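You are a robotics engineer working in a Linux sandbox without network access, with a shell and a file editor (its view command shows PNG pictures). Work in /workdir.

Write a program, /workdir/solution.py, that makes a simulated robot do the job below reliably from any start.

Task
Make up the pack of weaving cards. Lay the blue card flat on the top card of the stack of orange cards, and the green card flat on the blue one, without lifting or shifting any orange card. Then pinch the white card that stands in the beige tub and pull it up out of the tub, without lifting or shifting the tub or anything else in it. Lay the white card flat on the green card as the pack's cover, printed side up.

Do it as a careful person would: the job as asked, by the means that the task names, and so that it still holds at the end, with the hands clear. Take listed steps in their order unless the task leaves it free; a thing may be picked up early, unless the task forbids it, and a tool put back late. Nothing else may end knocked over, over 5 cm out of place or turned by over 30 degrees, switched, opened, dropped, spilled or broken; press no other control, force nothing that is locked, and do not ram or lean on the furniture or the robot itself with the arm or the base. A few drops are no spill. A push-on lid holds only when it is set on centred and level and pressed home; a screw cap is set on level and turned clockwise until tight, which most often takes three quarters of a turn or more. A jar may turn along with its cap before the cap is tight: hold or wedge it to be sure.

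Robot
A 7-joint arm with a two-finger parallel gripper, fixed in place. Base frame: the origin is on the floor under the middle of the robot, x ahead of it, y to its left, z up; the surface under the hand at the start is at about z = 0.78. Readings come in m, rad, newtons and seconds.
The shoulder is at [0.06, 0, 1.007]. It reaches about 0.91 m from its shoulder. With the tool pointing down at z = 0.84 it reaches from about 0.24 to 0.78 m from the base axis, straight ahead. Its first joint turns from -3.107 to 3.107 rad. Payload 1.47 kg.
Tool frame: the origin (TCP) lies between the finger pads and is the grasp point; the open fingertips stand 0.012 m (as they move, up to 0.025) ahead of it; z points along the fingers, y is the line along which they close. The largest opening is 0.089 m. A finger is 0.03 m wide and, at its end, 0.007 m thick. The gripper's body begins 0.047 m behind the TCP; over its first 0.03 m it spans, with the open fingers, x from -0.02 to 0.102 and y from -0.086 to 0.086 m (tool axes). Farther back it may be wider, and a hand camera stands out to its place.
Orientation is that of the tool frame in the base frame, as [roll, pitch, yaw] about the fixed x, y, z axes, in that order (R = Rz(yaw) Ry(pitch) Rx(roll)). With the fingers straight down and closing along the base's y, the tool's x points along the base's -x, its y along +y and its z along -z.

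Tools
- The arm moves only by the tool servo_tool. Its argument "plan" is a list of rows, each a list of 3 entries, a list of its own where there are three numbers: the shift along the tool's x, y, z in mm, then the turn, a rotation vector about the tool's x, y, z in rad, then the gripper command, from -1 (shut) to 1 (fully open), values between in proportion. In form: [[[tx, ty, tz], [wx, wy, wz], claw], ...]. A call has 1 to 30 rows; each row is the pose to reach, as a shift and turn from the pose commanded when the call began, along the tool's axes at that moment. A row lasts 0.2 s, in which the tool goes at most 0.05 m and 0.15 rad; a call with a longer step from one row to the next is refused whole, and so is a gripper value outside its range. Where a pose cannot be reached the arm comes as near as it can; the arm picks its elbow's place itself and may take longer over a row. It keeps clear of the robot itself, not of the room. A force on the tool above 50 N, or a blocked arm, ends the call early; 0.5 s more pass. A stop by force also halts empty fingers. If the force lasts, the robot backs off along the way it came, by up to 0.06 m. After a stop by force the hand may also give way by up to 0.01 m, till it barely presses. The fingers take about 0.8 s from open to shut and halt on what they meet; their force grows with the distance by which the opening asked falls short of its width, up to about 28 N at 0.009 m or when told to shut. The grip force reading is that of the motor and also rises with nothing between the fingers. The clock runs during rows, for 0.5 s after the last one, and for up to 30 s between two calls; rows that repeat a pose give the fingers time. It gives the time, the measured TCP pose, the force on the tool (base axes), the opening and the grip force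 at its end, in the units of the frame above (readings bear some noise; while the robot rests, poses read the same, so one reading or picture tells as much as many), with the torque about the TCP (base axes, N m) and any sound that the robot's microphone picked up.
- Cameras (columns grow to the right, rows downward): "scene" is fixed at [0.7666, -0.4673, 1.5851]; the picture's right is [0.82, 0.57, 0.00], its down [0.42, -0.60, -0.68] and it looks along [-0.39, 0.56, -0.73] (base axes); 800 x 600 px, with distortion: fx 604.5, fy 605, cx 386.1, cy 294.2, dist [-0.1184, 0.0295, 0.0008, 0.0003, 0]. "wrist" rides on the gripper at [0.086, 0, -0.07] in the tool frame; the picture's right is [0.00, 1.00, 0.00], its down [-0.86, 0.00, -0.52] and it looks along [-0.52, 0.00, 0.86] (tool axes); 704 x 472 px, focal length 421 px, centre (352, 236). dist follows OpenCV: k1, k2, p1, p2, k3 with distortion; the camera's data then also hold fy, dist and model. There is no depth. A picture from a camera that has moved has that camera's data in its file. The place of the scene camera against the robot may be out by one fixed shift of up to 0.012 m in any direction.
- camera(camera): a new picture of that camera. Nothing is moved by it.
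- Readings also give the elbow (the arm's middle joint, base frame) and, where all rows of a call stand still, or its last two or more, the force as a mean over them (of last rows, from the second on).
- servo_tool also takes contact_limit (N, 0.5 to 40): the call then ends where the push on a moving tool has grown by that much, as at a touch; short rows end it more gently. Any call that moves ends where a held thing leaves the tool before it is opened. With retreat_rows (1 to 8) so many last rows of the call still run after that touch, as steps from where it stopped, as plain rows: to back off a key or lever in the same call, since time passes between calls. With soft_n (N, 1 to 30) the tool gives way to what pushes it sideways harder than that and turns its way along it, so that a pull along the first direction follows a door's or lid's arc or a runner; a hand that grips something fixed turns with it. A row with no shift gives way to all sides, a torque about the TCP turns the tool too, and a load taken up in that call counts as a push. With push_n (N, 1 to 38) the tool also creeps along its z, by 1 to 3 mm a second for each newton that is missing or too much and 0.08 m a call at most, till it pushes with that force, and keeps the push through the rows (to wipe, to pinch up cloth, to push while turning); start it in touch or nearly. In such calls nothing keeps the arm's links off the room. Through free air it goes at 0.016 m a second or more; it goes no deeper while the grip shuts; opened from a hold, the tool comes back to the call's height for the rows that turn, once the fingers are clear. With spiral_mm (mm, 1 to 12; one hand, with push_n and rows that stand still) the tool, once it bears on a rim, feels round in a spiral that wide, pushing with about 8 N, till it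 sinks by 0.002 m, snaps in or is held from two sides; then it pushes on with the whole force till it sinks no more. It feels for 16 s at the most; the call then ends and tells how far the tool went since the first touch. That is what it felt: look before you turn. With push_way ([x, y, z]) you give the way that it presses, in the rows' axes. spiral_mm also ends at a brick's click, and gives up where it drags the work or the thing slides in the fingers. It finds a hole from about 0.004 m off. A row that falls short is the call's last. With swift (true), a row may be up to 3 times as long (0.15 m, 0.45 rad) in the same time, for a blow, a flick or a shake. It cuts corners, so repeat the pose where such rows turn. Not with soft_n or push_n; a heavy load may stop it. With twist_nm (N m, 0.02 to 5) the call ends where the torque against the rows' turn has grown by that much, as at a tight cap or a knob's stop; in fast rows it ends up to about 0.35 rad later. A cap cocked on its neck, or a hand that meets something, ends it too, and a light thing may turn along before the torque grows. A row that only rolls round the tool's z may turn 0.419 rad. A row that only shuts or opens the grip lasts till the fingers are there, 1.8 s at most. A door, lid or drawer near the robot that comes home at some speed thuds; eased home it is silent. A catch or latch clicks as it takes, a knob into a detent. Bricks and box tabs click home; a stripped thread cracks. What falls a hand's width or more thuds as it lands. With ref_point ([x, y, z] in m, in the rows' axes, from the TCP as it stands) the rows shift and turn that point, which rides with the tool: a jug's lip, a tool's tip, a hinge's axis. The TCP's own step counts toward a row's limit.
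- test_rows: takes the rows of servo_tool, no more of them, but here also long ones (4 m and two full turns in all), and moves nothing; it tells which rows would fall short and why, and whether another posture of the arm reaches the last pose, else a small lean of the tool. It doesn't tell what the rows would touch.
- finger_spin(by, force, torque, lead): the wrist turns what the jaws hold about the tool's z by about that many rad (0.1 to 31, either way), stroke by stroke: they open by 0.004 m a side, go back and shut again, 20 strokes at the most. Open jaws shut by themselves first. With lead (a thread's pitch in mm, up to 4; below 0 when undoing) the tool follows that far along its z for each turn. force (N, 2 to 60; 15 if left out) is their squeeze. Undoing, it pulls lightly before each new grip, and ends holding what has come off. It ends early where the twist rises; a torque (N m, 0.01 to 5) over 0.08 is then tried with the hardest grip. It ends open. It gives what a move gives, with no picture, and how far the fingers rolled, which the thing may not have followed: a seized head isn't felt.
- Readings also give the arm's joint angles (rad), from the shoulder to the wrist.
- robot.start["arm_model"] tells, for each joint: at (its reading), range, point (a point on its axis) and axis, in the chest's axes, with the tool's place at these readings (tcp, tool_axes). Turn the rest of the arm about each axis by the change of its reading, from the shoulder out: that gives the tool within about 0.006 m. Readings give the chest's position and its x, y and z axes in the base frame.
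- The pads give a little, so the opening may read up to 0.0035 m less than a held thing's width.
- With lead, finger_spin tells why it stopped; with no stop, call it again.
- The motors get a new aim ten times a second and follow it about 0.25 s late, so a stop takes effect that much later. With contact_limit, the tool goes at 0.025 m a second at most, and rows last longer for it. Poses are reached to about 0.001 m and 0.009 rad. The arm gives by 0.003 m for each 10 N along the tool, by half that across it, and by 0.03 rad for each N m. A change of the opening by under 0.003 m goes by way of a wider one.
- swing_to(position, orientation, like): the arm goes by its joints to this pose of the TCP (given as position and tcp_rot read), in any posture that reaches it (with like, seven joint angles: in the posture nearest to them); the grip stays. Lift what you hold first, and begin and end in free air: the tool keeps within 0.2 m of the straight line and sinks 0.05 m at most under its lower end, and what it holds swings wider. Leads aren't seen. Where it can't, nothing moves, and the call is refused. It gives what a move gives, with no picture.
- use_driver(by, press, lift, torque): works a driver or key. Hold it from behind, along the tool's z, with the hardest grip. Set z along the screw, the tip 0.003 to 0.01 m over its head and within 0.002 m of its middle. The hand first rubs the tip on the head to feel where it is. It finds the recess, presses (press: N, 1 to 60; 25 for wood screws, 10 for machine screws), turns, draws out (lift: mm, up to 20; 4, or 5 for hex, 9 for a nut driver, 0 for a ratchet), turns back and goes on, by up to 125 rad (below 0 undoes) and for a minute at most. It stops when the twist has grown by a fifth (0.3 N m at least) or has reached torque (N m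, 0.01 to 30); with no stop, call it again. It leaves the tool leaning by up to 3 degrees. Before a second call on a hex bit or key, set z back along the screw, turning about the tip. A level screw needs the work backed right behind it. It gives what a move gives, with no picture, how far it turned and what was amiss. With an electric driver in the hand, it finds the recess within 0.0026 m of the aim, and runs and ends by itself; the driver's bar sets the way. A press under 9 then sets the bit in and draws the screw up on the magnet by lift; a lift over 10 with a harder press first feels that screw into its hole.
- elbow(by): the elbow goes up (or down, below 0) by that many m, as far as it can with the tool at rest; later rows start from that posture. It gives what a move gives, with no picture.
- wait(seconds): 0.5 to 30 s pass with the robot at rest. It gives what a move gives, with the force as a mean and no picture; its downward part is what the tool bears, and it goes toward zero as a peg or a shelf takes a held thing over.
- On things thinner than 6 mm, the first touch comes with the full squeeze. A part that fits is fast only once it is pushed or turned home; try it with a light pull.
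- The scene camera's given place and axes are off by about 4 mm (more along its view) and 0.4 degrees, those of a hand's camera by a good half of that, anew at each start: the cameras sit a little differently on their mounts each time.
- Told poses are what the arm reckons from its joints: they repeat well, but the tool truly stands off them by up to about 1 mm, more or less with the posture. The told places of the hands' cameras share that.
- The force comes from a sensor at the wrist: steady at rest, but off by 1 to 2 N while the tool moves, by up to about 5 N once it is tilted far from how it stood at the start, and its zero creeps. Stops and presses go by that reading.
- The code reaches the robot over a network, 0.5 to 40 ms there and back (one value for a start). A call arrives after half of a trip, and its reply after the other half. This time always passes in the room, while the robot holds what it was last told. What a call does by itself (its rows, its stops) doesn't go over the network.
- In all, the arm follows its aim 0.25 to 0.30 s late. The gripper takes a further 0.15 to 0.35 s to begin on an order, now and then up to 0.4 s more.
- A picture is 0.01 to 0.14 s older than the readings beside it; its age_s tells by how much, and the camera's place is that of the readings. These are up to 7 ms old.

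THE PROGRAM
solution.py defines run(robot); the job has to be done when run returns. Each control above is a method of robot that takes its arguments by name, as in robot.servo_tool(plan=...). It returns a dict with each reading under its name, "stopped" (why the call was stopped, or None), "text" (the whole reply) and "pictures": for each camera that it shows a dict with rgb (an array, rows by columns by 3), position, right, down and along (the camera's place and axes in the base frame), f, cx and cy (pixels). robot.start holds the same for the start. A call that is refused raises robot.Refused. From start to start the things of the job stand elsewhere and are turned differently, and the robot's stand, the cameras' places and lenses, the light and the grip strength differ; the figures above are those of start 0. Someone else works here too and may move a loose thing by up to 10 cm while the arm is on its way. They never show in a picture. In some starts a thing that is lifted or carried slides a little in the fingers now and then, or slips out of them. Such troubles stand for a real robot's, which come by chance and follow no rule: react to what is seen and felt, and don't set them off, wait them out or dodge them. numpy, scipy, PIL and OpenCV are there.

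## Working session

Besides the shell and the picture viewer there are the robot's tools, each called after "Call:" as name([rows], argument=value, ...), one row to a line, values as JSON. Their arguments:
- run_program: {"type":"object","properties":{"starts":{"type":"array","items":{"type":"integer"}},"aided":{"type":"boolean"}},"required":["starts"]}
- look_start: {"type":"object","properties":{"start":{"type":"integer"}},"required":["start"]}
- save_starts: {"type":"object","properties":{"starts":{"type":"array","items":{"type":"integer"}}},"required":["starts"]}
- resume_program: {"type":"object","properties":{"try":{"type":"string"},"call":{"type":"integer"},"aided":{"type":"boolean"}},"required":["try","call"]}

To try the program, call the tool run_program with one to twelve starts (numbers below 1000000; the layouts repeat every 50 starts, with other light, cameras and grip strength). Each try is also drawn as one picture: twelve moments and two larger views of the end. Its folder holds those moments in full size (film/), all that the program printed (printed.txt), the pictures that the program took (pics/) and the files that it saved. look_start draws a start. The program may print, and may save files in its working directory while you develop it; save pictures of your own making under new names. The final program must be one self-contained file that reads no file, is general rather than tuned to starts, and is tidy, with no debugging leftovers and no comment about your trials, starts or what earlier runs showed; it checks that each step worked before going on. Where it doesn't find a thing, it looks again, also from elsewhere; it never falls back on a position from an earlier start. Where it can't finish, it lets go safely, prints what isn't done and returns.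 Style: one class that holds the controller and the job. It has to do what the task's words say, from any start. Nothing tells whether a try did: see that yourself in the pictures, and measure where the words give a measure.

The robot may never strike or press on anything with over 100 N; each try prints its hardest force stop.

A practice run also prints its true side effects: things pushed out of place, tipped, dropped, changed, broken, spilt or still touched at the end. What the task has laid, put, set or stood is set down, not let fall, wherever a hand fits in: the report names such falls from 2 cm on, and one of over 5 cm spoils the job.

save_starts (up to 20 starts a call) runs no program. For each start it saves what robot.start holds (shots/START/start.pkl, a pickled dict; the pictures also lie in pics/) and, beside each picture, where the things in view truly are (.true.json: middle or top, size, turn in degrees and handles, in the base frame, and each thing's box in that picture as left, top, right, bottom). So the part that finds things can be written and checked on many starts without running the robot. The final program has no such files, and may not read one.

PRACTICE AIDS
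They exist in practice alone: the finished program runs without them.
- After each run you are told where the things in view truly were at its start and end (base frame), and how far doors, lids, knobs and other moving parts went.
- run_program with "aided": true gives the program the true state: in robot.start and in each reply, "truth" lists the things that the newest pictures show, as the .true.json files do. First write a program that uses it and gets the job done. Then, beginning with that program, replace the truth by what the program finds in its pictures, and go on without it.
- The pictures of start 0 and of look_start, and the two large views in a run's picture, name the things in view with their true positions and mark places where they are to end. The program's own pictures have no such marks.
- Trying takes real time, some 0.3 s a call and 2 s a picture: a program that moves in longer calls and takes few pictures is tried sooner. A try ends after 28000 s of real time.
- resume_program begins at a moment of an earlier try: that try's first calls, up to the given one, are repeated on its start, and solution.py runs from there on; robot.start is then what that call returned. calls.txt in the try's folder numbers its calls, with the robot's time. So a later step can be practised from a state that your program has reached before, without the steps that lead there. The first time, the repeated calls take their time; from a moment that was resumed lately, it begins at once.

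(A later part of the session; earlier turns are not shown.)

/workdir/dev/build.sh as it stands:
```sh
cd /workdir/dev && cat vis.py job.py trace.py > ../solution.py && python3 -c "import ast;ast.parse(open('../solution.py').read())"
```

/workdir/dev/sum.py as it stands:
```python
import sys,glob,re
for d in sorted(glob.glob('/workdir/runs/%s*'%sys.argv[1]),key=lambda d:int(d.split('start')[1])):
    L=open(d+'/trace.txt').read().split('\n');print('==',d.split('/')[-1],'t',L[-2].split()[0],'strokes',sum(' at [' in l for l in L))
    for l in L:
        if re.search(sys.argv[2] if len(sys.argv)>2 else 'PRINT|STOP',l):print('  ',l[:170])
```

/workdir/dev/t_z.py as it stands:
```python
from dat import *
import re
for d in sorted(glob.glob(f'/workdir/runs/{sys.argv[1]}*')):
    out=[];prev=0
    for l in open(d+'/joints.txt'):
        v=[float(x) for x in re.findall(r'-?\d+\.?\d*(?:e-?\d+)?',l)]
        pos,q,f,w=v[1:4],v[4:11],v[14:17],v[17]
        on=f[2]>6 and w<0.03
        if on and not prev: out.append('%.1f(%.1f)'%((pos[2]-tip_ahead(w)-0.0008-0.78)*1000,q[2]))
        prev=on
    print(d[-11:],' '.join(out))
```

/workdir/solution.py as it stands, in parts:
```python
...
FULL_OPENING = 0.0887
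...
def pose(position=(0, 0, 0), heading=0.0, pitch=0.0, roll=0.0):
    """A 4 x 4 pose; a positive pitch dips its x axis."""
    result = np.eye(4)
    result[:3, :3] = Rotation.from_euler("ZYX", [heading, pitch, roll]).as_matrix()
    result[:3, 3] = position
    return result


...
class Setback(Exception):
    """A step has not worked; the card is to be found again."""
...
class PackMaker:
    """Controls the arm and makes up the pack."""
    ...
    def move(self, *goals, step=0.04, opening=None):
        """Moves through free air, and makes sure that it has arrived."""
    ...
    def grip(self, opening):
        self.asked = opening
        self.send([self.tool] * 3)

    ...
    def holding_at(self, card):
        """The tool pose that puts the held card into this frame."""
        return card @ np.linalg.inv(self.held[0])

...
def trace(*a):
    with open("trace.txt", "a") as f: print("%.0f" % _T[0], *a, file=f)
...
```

Call:
run_program(starts=[23,13,26,27,28,29])

```text
start 23: the program crashed; ended at 4 s after 3 calls; force stops 0; side effects: stock card doesn't lie flat; picture: runs/022_start23/film.png
truly, at the start (base frame, m): blue card blank middle [0.356, 0.423, 0.78], turned -161.0 degrees; weaving card middle [0.749, 0.271, 0.789], turned -83.0 degrees; green card blank middle [0.397, 0.174, 0.78], turned -51.0 degrees; pasteboard stock card middle [0.5, 0.023, 0.845], turned -114.0 degrees; waste tub middle [0.489, -0.001, 0.828], turned 156.0 degrees
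truly, at the end (base frame, m): blue card blank middle [0.356, 0.423, 0.78], turned -161.0 degrees; weaving card middle [0.749, 0.271, 0.789], turned -83.0 degrees; green card blank middle [0.397, 0.174, 0.78], turned -51.0 degrees; pasteboard stock card middle [0.5, 0.023, 0.845], turned -114.0 degrees; waste tub middle [0.489, -0.001, 0.828], turned 156.0 degrees; blue bead jar lid middle [0.35, -0.46, 0.837], turned -90.0 degrees; bead dish middle [0.5, -0.42, 0.796], turned -90.0 degrees; blue bead jar middle [0.35, -0.46, 0.81], turned -90.0 degrees; brass bead bangle middle [0.489, -0.001, 0.787], turned 156.0 degrees
Traceback (most recent call last):
  File "solution.py", line 1127, in run
    PackMaker(robot).run()
    ~~~~~~~~~~~~~~~~~~~~^^
  File "solution.py", line 1117, in run
    stage()
    ~~~~~^^
  File "solution.py", line 1093, in make_up
    self.survey()
    ~~~~~~~~~~~^^
  File "solution.py", line 689, in survey
    pictures.append(self.look_down(spot, SURVEY_HEIGHT))
                    ~~~~~~~~~~~~~~^^^^^^^^^^^^^^^^^^^^^
  File "solution.py", line 681, in look_down
    return self.look()
           ~~~~~~~~~^^
  File "solution.py", line 1149, in _l
    p = _look(self)
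  File "solution.py", line 658, in look
    picture = self.read(self.robot.camera(camera="wrist"))["pictures"]["wrist"]
              ~~~~~~~~~^^^^^^^^^^^^^^^^^^^^^^^^^^^^^^^^^^^
  File "solution.py", line 1136, in _r
    _T[0] = reply["time_s"]
            ~~~~~^^^^^^^^^^
KeyError: 'time_s'

start 13: the program crashed; ended at 6 s after 4 calls; force stops 0; side effects: stock card doesn't lie flat; picture: runs/022_start13/film.png
truly, at the start (base frame, m): blue card blank middle [0.449, 0.342, 0.78], turned -136.0 degrees; weaving card middle [0.699, 0.221, 0.789], turned -83.0 degrees; green card blank middle [0.245, 0.031, 0.78], turned 95.0 degrees; pasteboard stock card middle [0.431, -0.144, 0.845], turned -147.0 degrees; waste tub middle [0.409, -0.159, 0.828], turned 123.0 degrees; brass bead bangle middle [0.409, -0.159, 0.787], turned 123.0 degrees; bead box lid middle [0.621, 0.073, 0.805], turned to -0.0 degrees (shut 0.0, open 170.0); red bead box middle [0.621, 0.07, 0.792], turned -91.0 degrees; bead scale tare button middle [0.604, -0.375, 0.799], slid to -0.0 (shut 0.0, open 0.002); measuring jug middle [0.76, -0.178, 0.852], turned 180.0 degrees; bead scale middle [0.69, -0.32, 0.789], turned -90.0 degrees; bead dish middle [0.45, -0.47, 0.796], turned -90.0 degrees; black bead bag middle [0.73, 0.015, 0.786], turned -90.0 degrees; gold bugle bead bag middle [0.73, 0.066, 0.783], turned -90.0 degrees; blue bead jar middle [0.3, -0.51, 0.81], turned -90.0 degrees
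truly, at the end (base frame, m): blue card blank middle [0.449, 0.342, 0.78], turned -136.0 degrees; weaving card middle [0.699, 0.221, 0.789], turned -83.0 degrees; green card blank middle [0.245, 0.031, 0.78], turned 95.0 degrees; pasteboard stock card middle [0.431, -0.144, 0.845], turned -147.0 degrees; waste tub middle [0.409, -0.159, 0.828], turned 123.0 degrees; brass bead bangle middle [0.409, -0.159, 0.787], turned 123.0 degrees; bead scale tare button middle [0.604, -0.375, 0.799], slid to -0.0 (shut 0.0, open 0.002); blue bead jar lid middle [0.3, -0.51, 0.837], turned -90.0 degrees; bead dish middle [0.45, -0.47, 0.796], turned -90.0 degrees; blue bead jar middle [0.3, -0.51, 0.81], turned -90.0 degrees
truly, parts that move: bead box lid turns from 0 (shut) to 170 (open) degrees: -0 at the start, -0 to -0 on the way, -0 at the end; bead scale tare button slides from 0 (shut) to 2 (open) mm: -0 at the start, -0 to -0 on the way, -0 at the end
Traceback (most recent call last):
  File "solution.py", line 1127, in run
    PackMaker(robot).run()
    ~~~~~~~~~~~~~~~~~~~~^^
  File "solution.py", line 1117, in run
    stage()
    ~~~~~^^
  File "solution.py", line 1093, in make_up
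    self.survey()
    ~~~~~~~~~~~^^
  File "solution.py", line 689, in survey
    pictures.append(self.look_down(spot, SURVEY_HEIGHT))
                    ~~~~~~~~~~~~~~^^^^^^^^^^^^^^^^^^^^^
  File "solution.py", line 681, in look_down
    return self.look()
           ~~~~~~~~~^^
  File "solution.py", line 1149, in _l
    p = _look(self)
  File "solution.py", line 658, in look
    picture = self.read(self.robot.camera(camera="wrist"))["pictures"]["wrist"]
              ~~~~~~~~~^^^^^^^^^^^^^^^^^^^^^^^^^^^^^^^^^^^
  File "solution.py", line 1136, in _r
    _T[0] = reply["time_s"]
            ~~~~~^^^^^^^^^^
KeyError: 'time_s'

start 26: the program crashed; ended at 4 s after 3 calls; force stops 0; side effects: stock card doesn't lie flat; picture: runs/022_start26/film.png
truly, at the start (base frame, m): blue card blank middle [0.302, 0.594, 0.78], turned 50.0 degrees; weaving card middle [0.699, 0.321, 0.789], turned -83.0 degrees; green card blank middle [0.459, 0.363, 0.78], turned 99.0 degrees; pasteboard stock card middle [0.431, -0.004, 0.845], turned 139.0 degrees; waste tub middle [0.411, 0.014, 0.828], turned 49.0 degrees; bead box lid middle [0.621, 0.173, 0.805], turned to -0.0 degrees (shut 0.0, open 170.0); threading chart middle [0.583, 0.37, 0.78], its own corners [[0.527, 0.46, 0.78], [0.521, 0.284, 0.78], [0.639, 0.28, 0.78], [0.645, 0.456, 0.78]], 100% lying open; red bead box middle [0.621, 0.17, 0.792], turned -91.0 degrees; brass bead bangle middle [0.411, 0.014, 0.787], turned 49.0 degrees; weaving card middle [0.699, 0.321, 0.789], turned -83.0 degrees; weaving card middle [0.699, 0.322, 0.788], turned -83.0 degrees; weaving card middle [0.7, 0.321, 0.787], turned -84.0 degrees; weaving card middle [0.7, 0.321, 0.786], turned -83.0 degrees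; weaving card middle [0.7, 0.32, 0.785], turned -84.0 degrees; weaving card middle [0.701, 0.32, 0.784], turned -83.0 degrees; weaving card middle [0.701, 0.32, 0.784], turned -83.0 degrees
truly, at the end (base frame, m): blue card blank middle [0.302, 0.594, 0.78], turned 50.0 degrees; weaving card middle [0.699, 0.321, 0.789], turned -83.0 degrees; green card blank middle [0.459, 0.363, 0.78], turned 99.0 degrees; pasteboard stock card middle [0.431, -0.004, 0.845], turned 139.0 degrees; waste tub middle [0.411, 0.014, 0.828], turned 49.0 degrees; blue bead jar lid middle [0.3, -0.41, 0.837], turned -90.0 degrees; bead dish middle [0.45, -0.37, 0.796], turned -90.0 degrees; blue bead jar middle [0.3, -0.41, 0.81], turned -90.0 degrees; bead scale tare button middle [0.604, -0.275, 0.799], slid to -0.0 (shut 0.0, open 0.002); brass bead bangle middle [0.411, 0.014, 0.787], turned 49.0 degrees; red bead jar lid middle [0.32, -0.53, 0.837], turned -90.0 degrees; resin pendant mould middle [0.59, -0.41, 0.785], turned -82.0 degrees; bead scale middle [0.69, -0.22, 0.789], turned -90.0 degrees
truly, parts that move: bead box lid turns from 0 (shut) to 170 (open) degrees: -0 at the start, -0 to -0 on the way, -0 at the end; bead scale tare button slides from 0 (shut) to 2 (open) mm: -0 at the start, -0 to -0 on the way, -0 at the end
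Traceback (most recent call last):
  File "solution.py", line 1127, in run
    PackMaker(robot).run()
    ~~~~~~~~~~~~~~~~~~~~^^
  File "solution.py", line 1117, in run
    stage()
    ~~~~~^^
  File "solution.py", line 1093, in make_up
    self.survey()
    ~~~~~~~~~~~^^
  File "solution.py", line 689, in survey
    pictures.append(self.look_down(spot, SURVEY_HEIGHT))
                    ~~~~~~~~~~~~~~^^^^^^^^^^^^^^^^^^^^^
  File "solution.py", line 681, in look_down
    return self.look()
           ~~~~~~~~~^^
  File "solution.py", line 1149, in _l
    p = _look(self)
  File "solution.py", line 658, in look
    picture = self.read(self.robot.camera(camera="wrist"))["pictures"]["wrist"]
              ~~~~~~~~~^^^^^^^^^^^^^^^^^^^^^^^^^^^^^^^^^^^
  File "solution.py", line 1136, in _r
    _T[0] = reply["time_s"]
            ~~~~~^^^^^^^^^^
KeyError: 'time_s'

start 27: the program crashed; ended at 4 s after 3 calls; force stops 0; side effects: stock card doesn't lie flat; picture: runs/022_start27/film.png
truly, at the start (base frame, m): blue card blank middle [0.563, 0.198, 0.78], turned -25.0 degrees; weaving card middle [0.799, 0.271, 0.789], turned -83.0 degrees; green card blank middle [0.434, 0.252, 0.78], turned -121.0 degrees; pasteboard stock card middle [0.555, -0.075, 0.845], turned 66.0 degrees; waste tub middle [0.566, -0.051, 0.828], turned -24.0 degrees; brass bead bangle middle [0.566, -0.051, 0.787], turned -24.0 degrees; bead box lid middle [0.721, 0.123, 0.805], turned to -0.0 degrees (shut 0.0, open 170.0); red bead box middle [0.721, 0.12, 0.792], turned -91.0 degrees
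truly, at the end (base frame, m): blue card blank middle [0.563, 0.198, 0.78], turned -25.0 degrees; weaving card middle [0.799, 0.271, 0.789], turned -83.0 degrees; green card blank middle [0.434, 0.252, 0.78], turned -121.0 degrees; pasteboard stock card middle [0.555, -0.075, 0.845], turned 66.0 degrees; waste tub middle [0.566, -0.051, 0.828], turned -24.0 degrees; blue bead jar lid middle [0.4, -0.46, 0.837], turned -90.0 degrees; blue bead jar middle [0.4, -0.46, 0.81], turned -90.0 degrees; brass bead bangle middle [0.566, -0.051, 0.787], turned -24.0 degrees; bead dish middle [0.55, -0.42, 0.796], turned -90.0 degrees
truly, parts that move: bead box lid turns from 0 (shut) to 170 (open) degrees: -0 at the start, -0 to -0 on the way, -0 at the end
Traceback (most recent call last):
  File "solution.py", line 1127, in run
    PackMaker(robot).run()
    ~~~~~~~~~~~~~~~~~~~~^^
  File "solution.py", line 1117, in run
    stage()
    ~~~~~^^
  File "solution.py", line 1093, in make_up
    self.survey()
    ~~~~~~~~~~~^^
  File "solution.py", line 689, in survey
    pictures.append(self.look_down(spot, SURVEY_HEIGHT))
                    ~~~~~~~~~~~~~~^^^^^^^^^^^^^^^^^^^^^
  File "solution.py", line 681, in look_down
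    return self.look()
           ~~~~~~~~~^^
  File "solution.py", line 1149, in _l
    p = _look(self)
  File "solution.py", line 658, in look
    picture = self.read(self.robot.camera(camera="wrist"))["pictures"]["wrist"]
              ~~~~~~~~~^^^^^^^^^^^^^^^^^^^^^^^^^^^^^^^^^^^
  File "solution.py", line 1136, in _r
    _T[0] = reply["time_s"]
            ~~~~~^^^^^^^^^^
KeyError: 'time_s'

start 28: the program crashed; ended at 4 s after 3 calls; force stops 0; side effects: stock card doesn't lie flat; picture: runs/022_start28/film.png
truly, at the start (base frame, m): blue card blank middle [0.468, 0.503, 0.78], turned 80.0 degrees; weaving card middle [0.749, 0.271, 0.789], turned -83.0 degrees; green card blank middle [0.495, 0.39, 0.78], turned -179.0 degrees; pasteboard stock card middle [0.369, -0.014, 0.845], turned 14.0 degrees; waste tub middle [0.395, -0.008, 0.828], turned -77.0 degrees; brass bead bangle middle [0.395, -0.008, 0.787], turned -77.0 degrees; bead box lid middle [0.671, 0.123, 0.805], turned to -0.0 degrees (shut 0.0, open 170.0); red bead box middle [0.671, 0.12, 0.792], turned -91.0 degrees
truly, at the end (base frame, m): blue card blank middle [0.468, 0.503, 0.78], turned 80.0 degrees; weaving card middle [0.749, 0.271, 0.789], turned -83.0 degrees; green card blank middle [0.495, 0.39, 0.78], turned -179.0 degrees; pasteboard stock card middle [0.369, -0.014, 0.845], turned 14.0 degrees; waste tub middle [0.395, -0.008, 0.828], turned -77.0 degrees; blue bead jar lid middle [0.35, -0.46, 0.837], turned -90.0 degrees; brass bead bangle middle [0.395, -0.008, 0.787], turned -77.0 degrees; bead dish middle [0.5, -0.42, 0.796], turned -90.0 degrees; blue bead jar middle [0.35, -0.46, 0.81], turned -90.0 degrees
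truly, parts that move: bead box lid turns from 0 (shut) to 170 (open) degrees: -0 at the start, -0 to -0 on the way, -0 at the end; bead scale tare button slides from 0 (shut) to 2 (open) mm: -0 at the start, -0 to -0 on the way, -0 at the end
Traceback (most recent call last):
  File "solution.py", line 1127, in run
    PackMaker(robot).run()
    ~~~~~~~~~~~~~~~~~~~~^^
  File "solution.py", line 1117, in run
    stage()
    ~~~~~^^
  File "solution.py", line 1093, in make_up
    self.survey()
    ~~~~~~~~~~~^^
  File "solution.py", line 689, in survey
    pictures.append(self.look_down(spot, SURVEY_HEIGHT))
                    ~~~~~~~~~~~~~~^^^^^^^^^^^^^^^^^^^^^
  File "solution.py", line 681, in look_down
    return self.look()
           ~~~~~~~~~^^
  File "solution.py", line 1149, in _l
    p = _look(self)
  File "solution.py", line 658, in look
    picture = self.read(self.robot.camera(camera="wrist"))["pictures"]["wrist"]
              ~~~~~~~~~^^^^^^^^^^^^^^^^^^^^^^^^^^^^^^^^^^^
  File "solution.py", line 1136, in _r
    _T[0] = reply["time_s"]
            ~~~~~^^^^^^^^^^
KeyError: 'time_s'

start 29: the program crashed; ended at 4 s after 4 calls; force stops 0; side effects: stock card doesn't lie flat; picture: runs/022_start29/film.png
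truly, at the start (base frame, m): blue card blank middle [0.517, 0.26, 0.78], turned 29.0 degrees; weaving card middle [0.749, 0.321, 0.789], turned -83.0 degrees; green card blank middle [0.372, 0.205, 0.78], turned 170.0 degrees; pasteboard stock card middle [0.455, -0.062, 0.845], turned -74.0 degrees; waste tub middle [0.462, -0.088, 0.828], turned -165.0 degrees; threading chart middle [0.633, 0.37, 0.78], its own corners [[0.577, 0.46, 0.78], [0.571, 0.284, 0.78], [0.689, 0.28, 0.78], [0.695, 0.456, 0.78]], 100% lying open
truly, at the end (base frame, m): blue card blank middle [0.517, 0.26, 0.78], turned 29.0 degrees; weaving card middle [0.749, 0.321, 0.789], turned -83.0 degrees; green card blank middle [0.372, 0.205, 0.78], turned 170.0 degrees; pasteboard stock card middle [0.455, -0.062, 0.845], turned -74.0 degrees; waste tub middle [0.462, -0.088, 0.828], turned -165.0 degrees; blue bead jar lid middle [0.35, -0.41, 0.837], turned -90.0 degrees; brass bead bangle middle [0.462, -0.088, 0.787], turned -165.0 degrees; blue bead jar middle [0.35, -0.41, 0.81], turned -90.0 degrees; bead dish middle [0.5, -0.37, 0.796], turned -90.0 degrees; red bead jar lid middle [0.37, -0.53, 0.837], turned -90.0 degrees
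Traceback (most recent call last):
  File "solution.py", line 1127, in run
    PackMaker(robot).run()
    ~~~~~~~~~~~~~~~~~~~~^^
  File "solution.py", line 1117, in run
    stage()
    ~~~~~^^
  File "solution.py", line 1093, in make_up
    self.survey()
    ~~~~~~~~~~~^^
  File "solution.py", line 689, in survey
    pictures.append(self.look_down(spot, SURVEY_HEIGHT))
                    ~~~~~~~~~~~~~~^^^^^^^^^^^^^^^^^^^^^
  File "solution.py", line 681, in look_down
    return self.look()
           ~~~~~~~~~^^
  File "solution.py", line 1149, in _l
    p = _look(self)
  File "solution.py", line 658, in look
    picture = self.read(self.robot.camera(camera="wrist"))["pictures"]["wrist"]
              ~~~~~~~~~^^^^^^^^^^^^^^^^^^^^^^^^^^^^^^^^^^^
  File "solution.py", line 1136, in _r
    _T[0] = reply["time_s"]
            ~~~~~^^^^^^^^^^
KeyError: 'time_s'
```

```bash
cd /workdir/dev; sed -i 's/picture = self.read(self.robot.camera(camera="wrist"))\["pictures"\]/picture = self.robot.camera(camera="wrist")["pictures"]/' job.py; sh build.sh; grep -n 'camera(camera' job.py
```

```text
166:        picture = self.robot.camera(camera="wrist")["pictures"]["wrist"]
```

Call:
run_program(starts=[23])

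```text
start 23: the program ran to its end; ended at 238 s after 163 calls; force stops 0; side effects: none; picture: runs/023_start23/film.png
truly, at the start (base frame, m): blue card blank middle [0.356, 0.423, 0.78], turned -161.0 degrees; weaving card middle [0.749, 0.271, 0.789], turned -83.0 degrees; green card blank middle [0.397, 0.174, 0.78], turned -51.0 degrees; pasteboard stock card middle [0.5, 0.023, 0.845], turned -114.0 degrees; waste tub middle [0.489, -0.001, 0.828], turned 156.0 degrees
truly, at the end (base frame, m): pasteboard stock card middle [0.75, 0.271, 0.792], turned 7.0 degrees; waste tub middle [0.489, -0.001, 0.828], turned 156.0 degrees; weaving card middle [0.753, 0.269, 0.781], turned -77.0 degrees; weaving card middle [0.753, 0.269, 0.78], turned -73.0 degrees; threading chart middle [0.633, 0.32, 0.78], its own corners [[0.577, 0.41, 0.78], [0.571, 0.234, 0.78], [0.689, 0.23, 0.78], [0.695, 0.406, 0.78]], 100% lying open; bead box lid middle [0.671, 0.123, 0.805], turned to -0.0 degrees (shut 0.0, open 170.0); clear seed bead bag middle [0.782, 0.182, 0.783], turned -90.0 degrees; red bead box middle [0.671, 0.12, 0.792], turned -91.0 degrees; drop spindle middle [0.77, 0.479, 0.796], turned -13.0 degrees; old shell piece bag middle [0.786, 0.373, 0.786], turned -90.0 degrees; green bead bag middle [0.855, 0.279, 0.786], turned -90.0 degrees; amber bead bag middle [0.858, 0.226, 0.786], turned -90.0 degrees; gold bugle bead bag middle [0.78, 0.116, 0.783], turned -90.0 degrees; lace bobbin bag middle [0.679, 0.467, 0.789], turned -90.0 degrees; shell disc bag middle [0.871, 0.144, 0.784], turned -90.0 degrees; bag of spare bags middle [0.859, 0.409, 0.782], turned -90.0 degrees
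truly, parts that move: bead box lid turns from 0 (shut) to 170 (open) degrees: -0 at the start, -0 to -0 on the way, -0 at the end
The pack is made up: blue, green and the white cover.
```

```bash
cd /workdir/dev; python3 sum.py 023 'PRINT|STOP|REFUSED|before pinch|cover|laid|tub|on pack' | cut -c1-150; python3 t_z.py 023
```

```text
== 023_start23 t 238 strokes 9
   19 on pack orange [(array([-1.255, -1.76 ,  2.736]), 0.96)]
   19 edge [0.271 0.1   0.78 ] tub [0.49  0.001 0.875] pack [0.748 0.273 0.793] 6.75292602898531
   57 before pinch [-2.082 -0.499  0.   ] q 1.00
   78 on pack blue [(array([-0.146, -0.755,  1.024]), 0.95)]
   78 laid [-0.146 -0.755  1.024] -0.251510463731998
   179 before pinch [-2.551 -0.735  0.   ] q 1.00
   199 on pack green [(array([-0.337, -0.297, -0.3  ]), 0.98)]
   199 laid [-0.337 -0.297 -0.3  ] 0.6127675220003311
   204 tub [0.78, 0.16, 0.15]
   204 cover [0.5   0.024 0.848] [-113.603   60.067] q 1.00 True
   210 cover close [0.5   0.023 0.846] q 1.00 60.18264478007652 True
   235 on pack white [(array([0.382, 0.779, 0.344]), 1.0)]
   235 laid [0.382 0.779 0.344] -0.035132793581710654
   238 PRINT The pack is made up: blue, green and the white cover.
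023_start23 0.9(0.1) 0.8(0.0) 0.0(-0.0) 0.5(-0.4) 0.8(0.1) 0.6(0.2) 0.6(0.3)
```

Call:
run_program(starts=[13,26,27,28,29,30])

```text
start 13: the program ran to its end; ended at 265 s after 175 calls; force stops 0; side effects: none; picture: runs/024_start13/film.png
truly, at the start (base frame, m): blue card blank middle [0.449, 0.342, 0.78], turned -136.0 degrees; weaving card middle [0.699, 0.221, 0.789], turned -83.0 degrees; green card blank middle [0.245, 0.031, 0.78], turned 95.0 degrees; pasteboard stock card middle [0.431, -0.144, 0.845], turned -147.0 degrees; waste tub middle [0.409, -0.159, 0.828], turned 123.0 degrees; brass bead bangle middle [0.409, -0.159, 0.787], turned 123.0 degrees; bead box lid middle [0.621, 0.073, 0.805], turned to -0.0 degrees (shut 0.0, open 170.0); red bead box middle [0.621, 0.07, 0.792], turned -91.0 degrees; bead scale tare button middle [0.604, -0.375, 0.799], slid to -0.0 (shut 0.0, open 0.002); measuring jug middle [0.76, -0.178, 0.852], turned 180.0 degrees; bead scale middle [0.69, -0.32, 0.789], turned -90.0 degrees; bead dish middle [0.45, -0.47, 0.796], turned -90.0 degrees; black bead bag middle [0.73, 0.015, 0.786], turned -90.0 degrees; gold bugle bead bag middle [0.73, 0.066, 0.783], turned -90.0 degrees; blue bead jar middle [0.3, -0.51, 0.81], turned -90.0 degrees
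truly, at the end (base frame, m): pasteboard stock card middle [0.698, 0.221, 0.792], turned 7.0 degrees; waste tub middle [0.409, -0.159, 0.828], turned 123.0 degrees; weaving card middle [0.702, 0.22, 0.783], turned -80.0 degrees; weaving card middle [0.702, 0.219, 0.782], turned -81.0 degrees; weaving card middle [0.703, 0.219, 0.781], turned -77.0 degrees; weaving card middle [0.703, 0.219, 0.78], turned -73.0 degrees; threading chart middle [0.583, 0.27, 0.78], its own corners [[0.527, 0.36, 0.78], [0.521, 0.184, 0.78], [0.639, 0.18, 0.78], [0.645, 0.356, 0.78]], 100% lying open; bead box lid middle [0.621, 0.073, 0.805], turned to -0.0 degrees (shut 0.0, open 170.0); clear seed bead bag middle [0.732, 0.132, 0.783], turned -90.0 degrees; drop spindle middle [0.72, 0.429, 0.796], turned -13.0 degrees; red bead box middle [0.621, 0.07, 0.792], turned -91.0 degrees; old shell piece bag middle [0.736, 0.323, 0.786], turned -90.0 degrees; green bead bag middle [0.805, 0.229, 0.786], turned -90.0 degrees; amber bead bag middle [0.808, 0.176, 0.786], turned -90.0 degrees; gold bugle bead bag middle [0.73, 0.066, 0.783], turned -90.0 degrees; lace bobbin bag middle [0.629, 0.417, 0.789], turned -90.0 degrees
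truly, parts that move: bead box lid turns from 0 (shut) to 170 (open) degrees: -0 at the start, -0 to -0 on the way, -0 at the end; bead scale tare button slides from 0 (shut) to 2 (open) mm: -0 at the start, -0 to -0 on the way, -0 at the end
The pack is made up: blue, green and the white cover.

start 26: the program ran to its end; ended at 231 s after 156 calls; force stops 0; side effects: none; picture: runs/024_start26/film.png
truly, at the start (base frame, m): blue card blank middle [0.302, 0.594, 0.78], turned 50.0 degrees; weaving card middle [0.699, 0.321, 0.789], turned -83.0 degrees; green card blank middle [0.459, 0.363, 0.78], turned 99.0 degrees; pasteboard stock card middle [0.431, -0.004, 0.845], turned 139.0 degrees; waste tub middle [0.411, 0.014, 0.828], turned 49.0 degrees; bead box lid middle [0.621, 0.173, 0.805], turned to -0.0 degrees (shut 0.0, open 170.0); threading chart middle [0.583, 0.37, 0.78], its own corners [[0.527, 0.46, 0.78], [0.521, 0.284, 0.78], [0.639, 0.28, 0.78], [0.645, 0.456, 0.78]], 100% lying open; red bead box middle [0.621, 0.17, 0.792], turned -91.0 degrees; brass bead bangle middle [0.411, 0.014, 0.787], turned 49.0 degrees; weaving card middle [0.699, 0.321, 0.789], turned -83.0 degrees; weaving card middle [0.699, 0.322, 0.788], turned -83.0 degrees; weaving card middle [0.7, 0.321, 0.787], turned -84.0 degrees; weaving card middle [0.7, 0.321, 0.786], turned -83.0 degrees; weaving card middle [0.7, 0.32, 0.785], turned -84.0 degrees; weaving card middle [0.701, 0.32, 0.784], turned -83.0 degrees; weaving card middle [0.701, 0.32, 0.784], turned -83.0 degrees
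truly, at the end (base frame, m): pasteboard stock card middle [0.699, 0.321, 0.792], turned 7.0 degrees; waste tub middle [0.411, 0.014, 0.828], turned 49.0 degrees; threading chart middle [0.583, 0.37, 0.78], its own corners [[0.527, 0.46, 0.78], [0.521, 0.284, 0.78], [0.639, 0.28, 0.78], [0.645, 0.456, 0.78]], 100% lying open; bead box lid middle [0.621, 0.173, 0.805], turned to -0.0 degrees (shut 0.0, open 170.0); clear seed bead bag middle [0.732, 0.232, 0.783], turned -90.0 degrees; drop spindle middle [0.72, 0.529, 0.796], turned -13.0 degrees; red bead box middle [0.621, 0.17, 0.792], turned -91.0 degrees; old shell piece bag middle [0.736, 0.423, 0.786], turned -90.0 degrees; green bead bag middle [0.805, 0.329, 0.786], turned -90.0 degrees; amber bead bag middle [0.808, 0.276, 0.786], turned -90.0 degrees; gold bugle bead bag middle [0.73, 0.166, 0.783], turned -90.0 degrees; lace bobbin bag middle [0.629, 0.517, 0.789], turned -90.0 degrees; shell disc bag middle [0.821, 0.194, 0.784], turned -90.0 degrees; bag of spare bags middle [0.809, 0.459, 0.782], turned -90.0 degrees; dark seed bead bag middle [0.84, 0.424, 0.783], turned -90.0 degrees; old card packet middle [0.744, 0.516, 0.782], turned -90.0 degrees
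truly, parts that move: bead box lid turns from 0 (shut) to 170 (open) degrees: -0 at the start, -0 to -0 on the way, -0 at the end; bead scale tare button slides from 0 (shut) to 2 (open) mm: -0 at the start, -0 to -0 on the way, -0 at the end
The pack is made up: blue, green and the white cover.

start 27: the program ran to its end; ended at 231 s after 157 calls; force stops 0; side effects: none; picture: runs/024_start27/film.png
truly, at the start (base frame, m): blue card blank middle [0.563, 0.198, 0.78], turned -25.0 degrees; weaving card middle [0.799, 0.271, 0.789], turned -83.0 degrees; green card blank middle [0.434, 0.252, 0.78], turned -121.0 degrees; pasteboard stock card middle [0.555, -0.075, 0.845], turned 66.0 degrees; waste tub middle [0.566, -0.051, 0.828], turned -24.0 degrees; brass bead bangle middle [0.566, -0.051, 0.787], turned -24.0 degrees; bead box lid middle [0.721, 0.123, 0.805], turned to -0.0 degrees (shut 0.0, open 170.0); red bead box middle [0.721, 0.12, 0.792], turned -91.0 degrees
truly, at the end (base frame, m): pasteboard stock card middle [0.798, 0.272, 0.792], turned 7.0 degrees; waste tub middle [0.566, -0.051, 0.828], turned -24.0 degrees; threading chart middle [0.683, 0.32, 0.78], its own corners [[0.627, 0.41, 0.78], [0.621, 0.234, 0.78], [0.739, 0.23, 0.78], [0.745, 0.406, 0.78]], 100% lying open; bead box lid middle [0.721, 0.123, 0.805], turned to -0.0 degrees (shut 0.0, open 170.0); clear seed bead bag middle [0.832, 0.182, 0.783], turned -90.0 degrees; drop spindle middle [0.82, 0.479, 0.796], turned -13.0 degrees; old shell piece bag middle [0.836, 0.373, 0.786], turned -90.0 degrees; red bead box middle [0.721, 0.12, 0.792], turned -91.0 degrees; green bead bag middle [0.905, 0.279, 0.786], turned -90.0 degrees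; amber bead bag middle [0.908, 0.226, 0.786], turned -90.0 degrees; gold bugle bead bag middle [0.83, 0.116, 0.783], turned -90.0 degrees; lace bobbin bag middle [0.729, 0.467, 0.789], turned -90.0 degrees; shell disc bag middle [0.921, 0.144, 0.784], turned -90.0 degrees; bag of spare bags middle [0.909, 0.409, 0.782], turned -90.0 degrees; dark seed bead bag middle [0.94, 0.374, 0.783], turned -90.0 degrees; old card packet middle [0.844, 0.466, 0.782], turned -90.0 degrees
truly, parts that move: bead box lid turns from 0 (shut) to 170 (open) degrees: -0 at the start, -0 to -0 on the way, -0 at the end; bead scale tare button slides from 0 (shut) to 2 (open) mm: -0 at the start, -0 to -0 on the way, -0 at the end
The pack is made up: blue, green and the white cover.

start 28: the program ran to its end; ended at 217 s after 156 calls; force stops 0; side effects: none; picture: runs/024_start28/film.png
truly, at the start (base frame, m): blue card blank middle [0.468, 0.503, 0.78], turned 80.0 degrees; weaving card middle [0.749, 0.271, 0.789], turned -83.0 degrees; green card blank middle [0.495, 0.39, 0.78], turned -179.0 degrees; pasteboard stock card middle [0.369, -0.014, 0.845], turned 14.0 degrees; waste tub middle [0.395, -0.008, 0.828], turned -77.0 degrees; brass bead bangle middle [0.395, -0.008, 0.787], turned -77.0 degrees; bead box lid middle [0.671, 0.123, 0.805], turned to -0.0 degrees (shut 0.0, open 170.0); red bead box middle [0.671, 0.12, 0.792], turned -91.0 degrees
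truly, at the end (base frame, m): pasteboard stock card middle [0.749, 0.27, 0.792], turned 7.0 degrees; waste tub middle [0.395, -0.008, 0.828], turned -77.0 degrees; threading chart middle [0.633, 0.32, 0.78], its own corners [[0.577, 0.41, 0.78], [0.571, 0.234, 0.78], [0.689, 0.23, 0.78], [0.695, 0.406, 0.78]], 100% lying open; bead box lid middle [0.671, 0.123, 0.805], turned to -0.0 degrees (shut 0.0, open 170.0); clear seed bead bag middle [0.782, 0.182, 0.783], turned -90.0 degrees; red bead box middle [0.671, 0.12, 0.792], turned -91.0 degrees; drop spindle middle [0.77, 0.479, 0.796], turned -13.0 degrees; old shell piece bag middle [0.786, 0.373, 0.786], turned -90.0 degrees; green bead bag middle [0.855, 0.279, 0.786], turned -90.0 degrees; amber bead bag middle [0.858, 0.226, 0.786], turned -90.0 degrees; gold bugle bead bag middle [0.78, 0.116, 0.783], turned -90.0 degrees; lace bobbin bag middle [0.679, 0.467, 0.789], turned -90.0 degrees; shell disc bag middle [0.871, 0.144, 0.784], turned -90.0 degrees; bag of spare bags middle [0.859, 0.409, 0.782], turned -90.0 degrees; dark seed bead bag middle [0.89, 0.374, 0.783], turned -90.0 degrees; old card packet middle [0.794, 0.466, 0.782], turned -90.0 degrees
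truly, parts that move: bead box lid turns from 0 (shut) to 170 (open) degrees: -0 at the start, -0 to -0 on the way, -0 at the end; bead scale tare button slides from 0 (shut) to 2 (open) mm: -0 at the start, -0 to -0 on the way, -0 at the end
The pack is made up: blue, green and the white cover.

start 29: the program ran to its end; ended at 220 s after 156 calls; force stops 0; side effects: none; picture: runs/024_start29/film.png
truly, at the start (base frame, m): blue card blank middle [0.517, 0.26, 0.78], turned 29.0 degrees; weaving card middle [0.749, 0.321, 0.789], turned -83.0 degrees; green card blank middle [0.372, 0.205, 0.78], turned 170.0 degrees; pasteboard stock card middle [0.455, -0.062, 0.845], turned -74.0 degrees; waste tub middle [0.462, -0.088, 0.828], turned -165.0 degrees; threading chart middle [0.633, 0.37, 0.78], its own corners [[0.577, 0.46, 0.78], [0.571, 0.284, 0.78], [0.689, 0.28, 0.78], [0.695, 0.456, 0.78]], 100% lying open
truly, at the end (base frame, m): pasteboard stock card middle [0.749, 0.321, 0.792], turned 6.0 degrees; waste tub middle [0.462, -0.088, 0.828], turned -164.0 degrees; weaving card middle [0.752, 0.32, 0.783], turned -80.0 degrees; weaving card middle [0.753, 0.319, 0.781], turned -77.0 degrees; weaving card middle [0.753, 0.319, 0.78], turned -73.0 degrees; threading chart middle [0.633, 0.37, 0.78], its own corners [[0.577, 0.46, 0.78], [0.571, 0.284, 0.78], [0.689, 0.28, 0.78], [0.695, 0.456, 0.78]], 100% lying open; bead box lid middle [0.671, 0.173, 0.805], turned to -0.0 degrees (shut 0.0, open 170.0); clear seed bead bag middle [0.782, 0.232, 0.783], turned -90.0 degrees; red bead box middle [0.671, 0.17, 0.792], turned -91.0 degrees; drop spindle middle [0.77, 0.529, 0.796], turned -13.0 degrees; old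 shell piece bag middle [0.786, 0.423, 0.786], turned -90.0 degrees; green bead bag middle [0.855, 0.329, 0.786], turned -90.0 degrees; amber bead bag middle [0.858, 0.276, 0.786], turned -90.0 degrees; gold bugle bead bag middle [0.78, 0.166, 0.783], turned -90.0 degrees; lace bobbin bag middle [0.679, 0.517, 0.789], turned -90.0 degrees; shell disc bag middle [0.871, 0.194, 0.784], turned -90.0 degrees
truly, parts that move: bead box lid turns from 0 (shut) to 170 (open) degrees: -0 at the start, -0 to -0 on the way, -0 at the end
The pack is made up: blue, green and the white cover.

start 30: the program ran to its end; ended at 244 s after 169 calls; force stops 0; side effects: none; picture: runs/024_start30/film.png
truly, at the start (base frame, m): blue card blank middle [0.482, 0.446, 0.78], turned 10.0 degrees; weaving card middle [0.749, 0.271, 0.789], turned -83.0 degrees; green card blank middle [0.441, 0.213, 0.78], turned 177.0 degrees; pasteboard stock card middle [0.375, -0.102, 0.845], turned 4.0 degrees; waste tub middle [0.402, -0.1, 0.828], turned -86.0 degrees; threading chart middle [0.633, 0.32, 0.78], its own corners [[0.577, 0.41, 0.78], [0.571, 0.234, 0.78], [0.689, 0.23, 0.78], [0.695, 0.406, 0.78]], 100% lying open
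truly, at the end (base frame, m): pasteboard stock card middle [0.749, 0.271, 0.792], turned 7.0 degrees; waste tub middle [0.402, -0.1, 0.828], turned -86.0 degrees; weaving card middle [0.752, 0.27, 0.783], turned -80.0 degrees; weaving card middle [0.753, 0.269, 0.781], turned -77.0 degrees; threading chart middle [0.633, 0.32, 0.78], its own corners [[0.577, 0.41, 0.78], [0.571, 0.234, 0.78], [0.689, 0.23, 0.78], [0.695, 0.406, 0.78]], 100% lying open; bead box lid middle [0.671, 0.123, 0.805], turned to -0.0 degrees (shut 0.0, open 170.0); clear seed bead bag middle [0.782, 0.182, 0.783], turned -90.0 degrees; drop spindle middle [0.77, 0.479, 0.796], turned -13.0 degrees; red bead box middle [0.671, 0.12, 0.792], turned -91.0 degrees; old shell piece bag middle [0.786, 0.373, 0.786], turned -90.0 degrees; green bead bag middle [0.855, 0.279, 0.786], turned -90.0 degrees; amber bead bag middle [0.858, 0.226, 0.786], turned -90.0 degrees; gold bugle bead bag middle [0.78, 0.116, 0.783], turned -90.0 degrees; lace bobbin bag middle [0.679, 0.467, 0.789], turned -90.0 degrees; shell disc bag middle [0.871, 0.144, 0.784], turned -90.0 degrees; bag of spare bags middle [0.859, 0.409, 0.782], turned -90.0 degrees
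truly, parts that move: bead box lid turns from 0 (shut) to 170 (open) degrees: -0 at the start, -0 to -0 on the way, -0 at the end
The pack is made up: blue, green and the white cover.
```

```bash
cd /workdir/dev; cp job.py job_024.py; cp vis.py vis_024.py; python3 sum.py 024 'PRINT The (blue|green|white)|STOP|REFUSED' | cut -c1-150; python3 sum.py 024 'before pinch|laid' | grep -v == | awk '{$1="";printf "%s;", $0}' | sed 's/before pinch/bp/g; s/\] [-0-9.]*;/];/g' | cut -c1-1500; echo; python3 t_z.py 024
```

```text
== 024_start13 t 265 strokes 11
== 024_start26 t 231 strokes 8
== 024_start27 t 231 strokes 10
== 024_start28 t 217 strokes 8
   91 STOP in row 3: the force on the tool changed by as much as  [0.7256, 0.2676, 0.8149] [-1.1, 0.1, -0.2] [0.199, 0.787, 0.243, 1.525, -0.644, 0.46
== 024_start29 t 220 strokes 9
== 024_start30 t 244 strokes 10
 bp [0.39 0.111 0. ] q 1.00; laid [-0.841 -0.666 0.774]; bp [-0.18 -0.343 0. ] q 1.00; laid [0.221 0.127 0.816]; laid [-0.041 -0.308 1.037]; bp [ 0.618 -0.269 0. ] q 1.00; laid [-0.113 -0.038 1.025]; bp [ 0.627 -0.162 0. ] q 1.00; laid [-0.152 -0.356 1.244]; laid [0.059 0.463 1.215]; bp [ 0.068 -0.442 0. ] q 1.00; laid [0.358 0.486 0.713]; bp [-0.325 -0.781 0. ] q 0.98; laid [-0.072 -0.087 -0.047]; laid [0.028 1.436 0.836]; bp [-0.463 0.455 0. ] q 1.00; laid [-0.364 0.227 0.517]; bp [-0.647 -0.127 0. ] q 1.00; laid [-0.18 -0.98 0.014]; laid [ 0.797 -1.299 0.309]; bp [-0.033 -0.489 0. ] q 1.00; laid [-1.071 0.352 0.801]; bp [-0.153 -0.118 0. ] q 1.00; laid [-0.741 -0.029 1.515]; laid [0.462 0.187 0.51 ]; bp [0.761 0.168 0. ] q 1.00; laid [0.038 0.641 0.686]; bp [0.559 0.782 0. ] q 1.00; laid [-0.397 -0.355 1.177]; laid [0.064 0.425 1.709];

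024_start13 -0.7(0.1) -0.4(0.1) -0.4(0.2) -0.3(-0.8) -0.3(-0.8) 0.0(-1.0) -0.2(-1.2) -0.1(-1.1) -0.2(-1.2)
024_start26 -0.5(-0.0) -0.4(-0.2) -0.9(0.3) -0.3(0.2) -0.4(0.3) -0.3(0.4)
024_start27 -0.4(-0.0) -0.4(0.1) -0.6(0.2) -0.4(0.2) -0.5(0.3) -0.4(0.1) -0.3(0.3) -0.4(0.3)
024_start28 -0.6(0.0) -0.6(0.1) -0.6(0.1) -0.7(0.1) -0.5(0.0) -0.4(0.1)
024_start29 -0.2(0.3) 0.0(0.2) -0.1(0.3) -0.4(0.4) -0.2(0.0) -0.2(0.1) -0.2(0.2)
024_start30 -0.5(0.1) 0.0(0.1) 0.0(0.1) 0.0(0.1) 0.1(0.0) 0.1(0.2) 0.1(0.3) 0.0(0.3)
```

```bash
cd /workdir/dev; cat > exp4.py <<'E'

# test: let the white card go once
_line = PackMaker.line_up
_done = []
def _c(self):
    if _done: return _line(self)
    _done.append(1)
    k = MODE[round(self.pack[1, 3] * 20 - 0.42) % 3]
    if k == "half":
        self.move(self.holding_at(pose((0.45, 0.28, self.table + 0.2), 0.5, 0.6)))
    if k == "high": _line(self)
    trace("TEST drop", k)
    self.grip(FULL_OPENING); self.grip(0.05)
    raise Setback("test drop")
MODE = {1: "tub", 2: "high", 0: "half"}
PackMaker.line_up = _c
def run(robot):
    m = PackMaker(robot); m.to_lay = ["white"]; m.run()
E
sh build.sh; cat exp4.py >> ../solution.py
```

```text
(no output)
```

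Call:
run_program(starts=[24,30,29])

```text
start 24: the program ran to its end; ended at 108 s after 81 calls; force stops 0; side effects: none; picture: runs/025_start24/film.png
truly, at the start (base frame, m): blue card blank middle [0.277, 0.249, 0.78], turned -53.0 degrees; weaving card middle [0.699, 0.221, 0.789], turned -83.0 degrees; green card blank middle [0.33, 0.149, 0.78], turned -27.0 degrees; pasteboard stock card middle [0.348, -0.193, 0.845], turned -95.0 degrees; waste tub middle [0.346, -0.219, 0.828], turned 175.0 degrees; bead box lid middle [0.621, 0.073, 0.805], turned to -0.0 degrees (shut 0.0, open 170.0); red bead box middle [0.621, 0.07, 0.792], turned -91.0 degrees; threading chart middle [0.583, 0.27, 0.78], its own corners [[0.527, 0.36, 0.78], [0.521, 0.184, 0.78], [0.639, 0.18, 0.78], [0.645, 0.356, 0.78]], 100% lying open; black bead bag middle [0.73, 0.015, 0.786], turned -90.0 degrees
truly, at the end (base frame, m): blue card blank middle [0.277, 0.249, 0.78], turned -53.0 degrees; green card blank middle [0.33, 0.149, 0.78], turned -27.0 degrees; pasteboard stock card middle [0.699, 0.22, 0.79], turned 7.0 degrees; waste tub middle [0.346, -0.219, 0.828], turned 176.0 degrees; threading chart middle [0.583, 0.27, 0.78], its own corners [[0.527, 0.36, 0.78], [0.521, 0.184, 0.78], [0.639, 0.18, 0.78], [0.645, 0.356, 0.78]], 100% lying open; bead box lid middle [0.621, 0.073, 0.805], turned to -0.0 degrees (shut 0.0, open 170.0); clear seed bead bag middle [0.732, 0.132, 0.783], turned -90.0 degrees; red bead box middle [0.621, 0.07, 0.792], turned -91.0 degrees; drop spindle middle [0.72, 0.429, 0.796], turned -13.0 degrees; old shell piece bag middle [0.736, 0.323, 0.786], turned -90.0 degrees; green bead bag middle [0.805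, 0.229, 0.786], turned -90.0 degrees; amber bead bag middle [0.808, 0.176, 0.786], turned -90.0 degrees; gold bugle bead bag middle [0.73, 0.066, 0.783], turned -90.0 degrees; lace bobbin bag middle [0.629, 0.417, 0.789], turned -90.0 degrees; shell disc bag middle [0.821, 0.094, 0.784], turned -90.0 degrees; bag of spare bags middle [0.809, 0.359, 0.782], turned -90.0 degrees
truly, parts that move: bead box lid turns from 0 (shut) to 170 (open) degrees: -0 at the start, -0 to -0 on the way, -0 at the end; bead scale tare button slides from 0 (shut) to 2 (open) mm: -0 at the start, -0 to -0 on the way, -0 at the end
The white card: test drop.
The white card: the card has left the fingers.
The pack is made up: blue, green and the white cover.

start 30: the program ran to its end; ended at 226 s after 151 calls; force stops 0; side effects: chart was pushed out of place; picture: runs/025_start30/film.png
truly, at the start (base frame, m): blue card blank middle [0.482, 0.446, 0.78], turned 10.0 degrees; weaving card middle [0.749, 0.271, 0.789], turned -83.0 degrees; green card blank middle [0.441, 0.213, 0.78], turned 177.0 degrees; pasteboard stock card middle [0.375, -0.102, 0.845], turned 4.0 degrees; waste tub middle [0.402, -0.1, 0.828], turned -86.0 degrees; threading chart middle [0.633, 0.32, 0.78], its own corners [[0.577, 0.41, 0.78], [0.571, 0.234, 0.78], [0.689, 0.23, 0.78], [0.695, 0.406, 0.78]], 100% lying open
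truly, at the end (base frame, m): blue card blank middle [0.461, 0.455, 0.78], turned -10.0 degrees; green card blank middle [0.401, 0.199, 0.78], turned -134.0 degrees; pasteboard stock card middle [0.748, 0.271, 0.791], turned 6.0 degrees; waste tub middle [0.402, -0.1, 0.828], turned -86.0 degrees; bead box lid middle [0.671, 0.123, 0.805], turned to -0.0 degrees (shut 0.0, open 170.0); threading chart middle [0.743, 0.281, 0.789], its own corners [[0.751, 0.386, 0.786], [0.803, 0.232, 0.792], [0.736, 0.175, 0.789], [0.649, 0.327, 0.786]], 100% lying open; red bead box middle [0.671, 0.12, 0.792], turned -91.0 degrees; clear seed bead bag middle [0.782, 0.182, 0.783], turned -90.0 degrees; gold bugle bead bag middle [0.78, 0.116, 0.783], turned -90.0 degrees; amber bead bag middle [0.858, 0.226, 0.786], turned -90.0 degrees; green bead bag middle [0.855, 0.279, 0.786], turned -90.0 degrees; black bead bag middle [0.78, 0.065, 0.786], turned -90.0 degrees; shell disc bag middle [0.871, 0.144, 0.784], turned -90.0 degrees; old shell piece bag middle [0.786, 0.373, 0.786], turned -90.0 degrees; drop spindle middle [0.77, 0.479, 0.796], turned -13.0 degrees; brown waxed cord middle [0.896, 0.123, 0.79]
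truly, parts that move: bead box lid turns from 0 (shut) to 170 (open) degrees: -0 at the start, -0 to -0 on the way, -0 at the end
The white card: test drop.
The white card: it is not to be seen on the pack.
The white card: the hand has not arrived (out of reach).
The white card: the hand has not arrived (out of reach).
The white card: the hand has not arrived (out of reach).
The white card: the hand has not arrived (out of reach).
Stopped: the white card could not be laid.
Not done: the pack lacks the white card.

start 29: the program ran to its end; ended at 287 s after 165 calls; force stops 0; side effects: blank green on the floor; waste tub was pushed out of place; picture: runs/025_start29/film.png
truly, at the start (base frame, m): blue card blank middle [0.517, 0.26, 0.78], turned 29.0 degrees; weaving card middle [0.749, 0.321, 0.789], turned -83.0 degrees; green card blank middle [0.372, 0.205, 0.78], turned 170.0 degrees; pasteboard stock card middle [0.455, -0.062, 0.845], turned -74.0 degrees; waste tub middle [0.462, -0.088, 0.828], turned -165.0 degrees; threading chart middle [0.633, 0.37, 0.78], its own corners [[0.577, 0.46, 0.78], [0.571, 0.284, 0.78], [0.689, 0.28, 0.78], [0.695, 0.456, 0.78]], 100% lying open
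truly, at the end (base frame, m): blue card blank middle [0.517, 0.26, 0.78], turned 29.0 degrees; pasteboard stock card middle [0.749, 0.32, 0.79], turned 6.0 degrees; waste tub middle [0.632, -0.061, 0.828], turned -156.0 degrees; weaving card middle [0.753, 0.319, 0.781], turned -77.0 degrees; weaving card middle [0.753, 0.319, 0.78], turned -73.0 degrees; threading chart middle [0.633, 0.37, 0.78], its own corners [[0.577, 0.46, 0.78], [0.571, 0.284, 0.78], [0.689, 0.28, 0.78], [0.695, 0.456, 0.78]], 100% lying open; bead box lid middle [0.671, 0.173, 0.805], turned to -0.0 degrees (shut 0.0, open 170.0); clear seed bead bag middle [0.782, 0.232, 0.783], turned -90.0 degrees; red bead box middle [0.671, 0.17, 0.792], turned -91.0 degrees; drop spindle middle [0.77, 0.529, 0.796], turned -13.0 degrees; old shell piece bag middle [0.786, 0.423, 0.786], turned -90.0 degrees; green bead bag middle [0.855, 0.329, 0.786], turned -90.0 degrees; amber bead bag middle [0.858, 0.276, 0.786], turned -90.0 degrees; gold bugle bead bag middle [0.78, 0.166, 0.783], turned -90.0 degrees; lace bobbin bag middle [0.679, 0.517, 0.789], turned -90.0 degrees; shell disc bag middle [0.871, 0.194, 0.784], turned -90.0 degrees
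truly, parts that move: bead box lid turns from 0 (shut) to 170 (open) degrees: -0 at the start, -0 to -0 on the way, -0 at the end; bead scale tare button slides from 0 (shut) to 2 (open) mm: -0 at the start, -0 to -0 on the way, -0 at the end
The white card: the card has left the fingers.
The white card: the hand has not arrived (out of reach).
The pack is made up: blue, green and the white cover.
```

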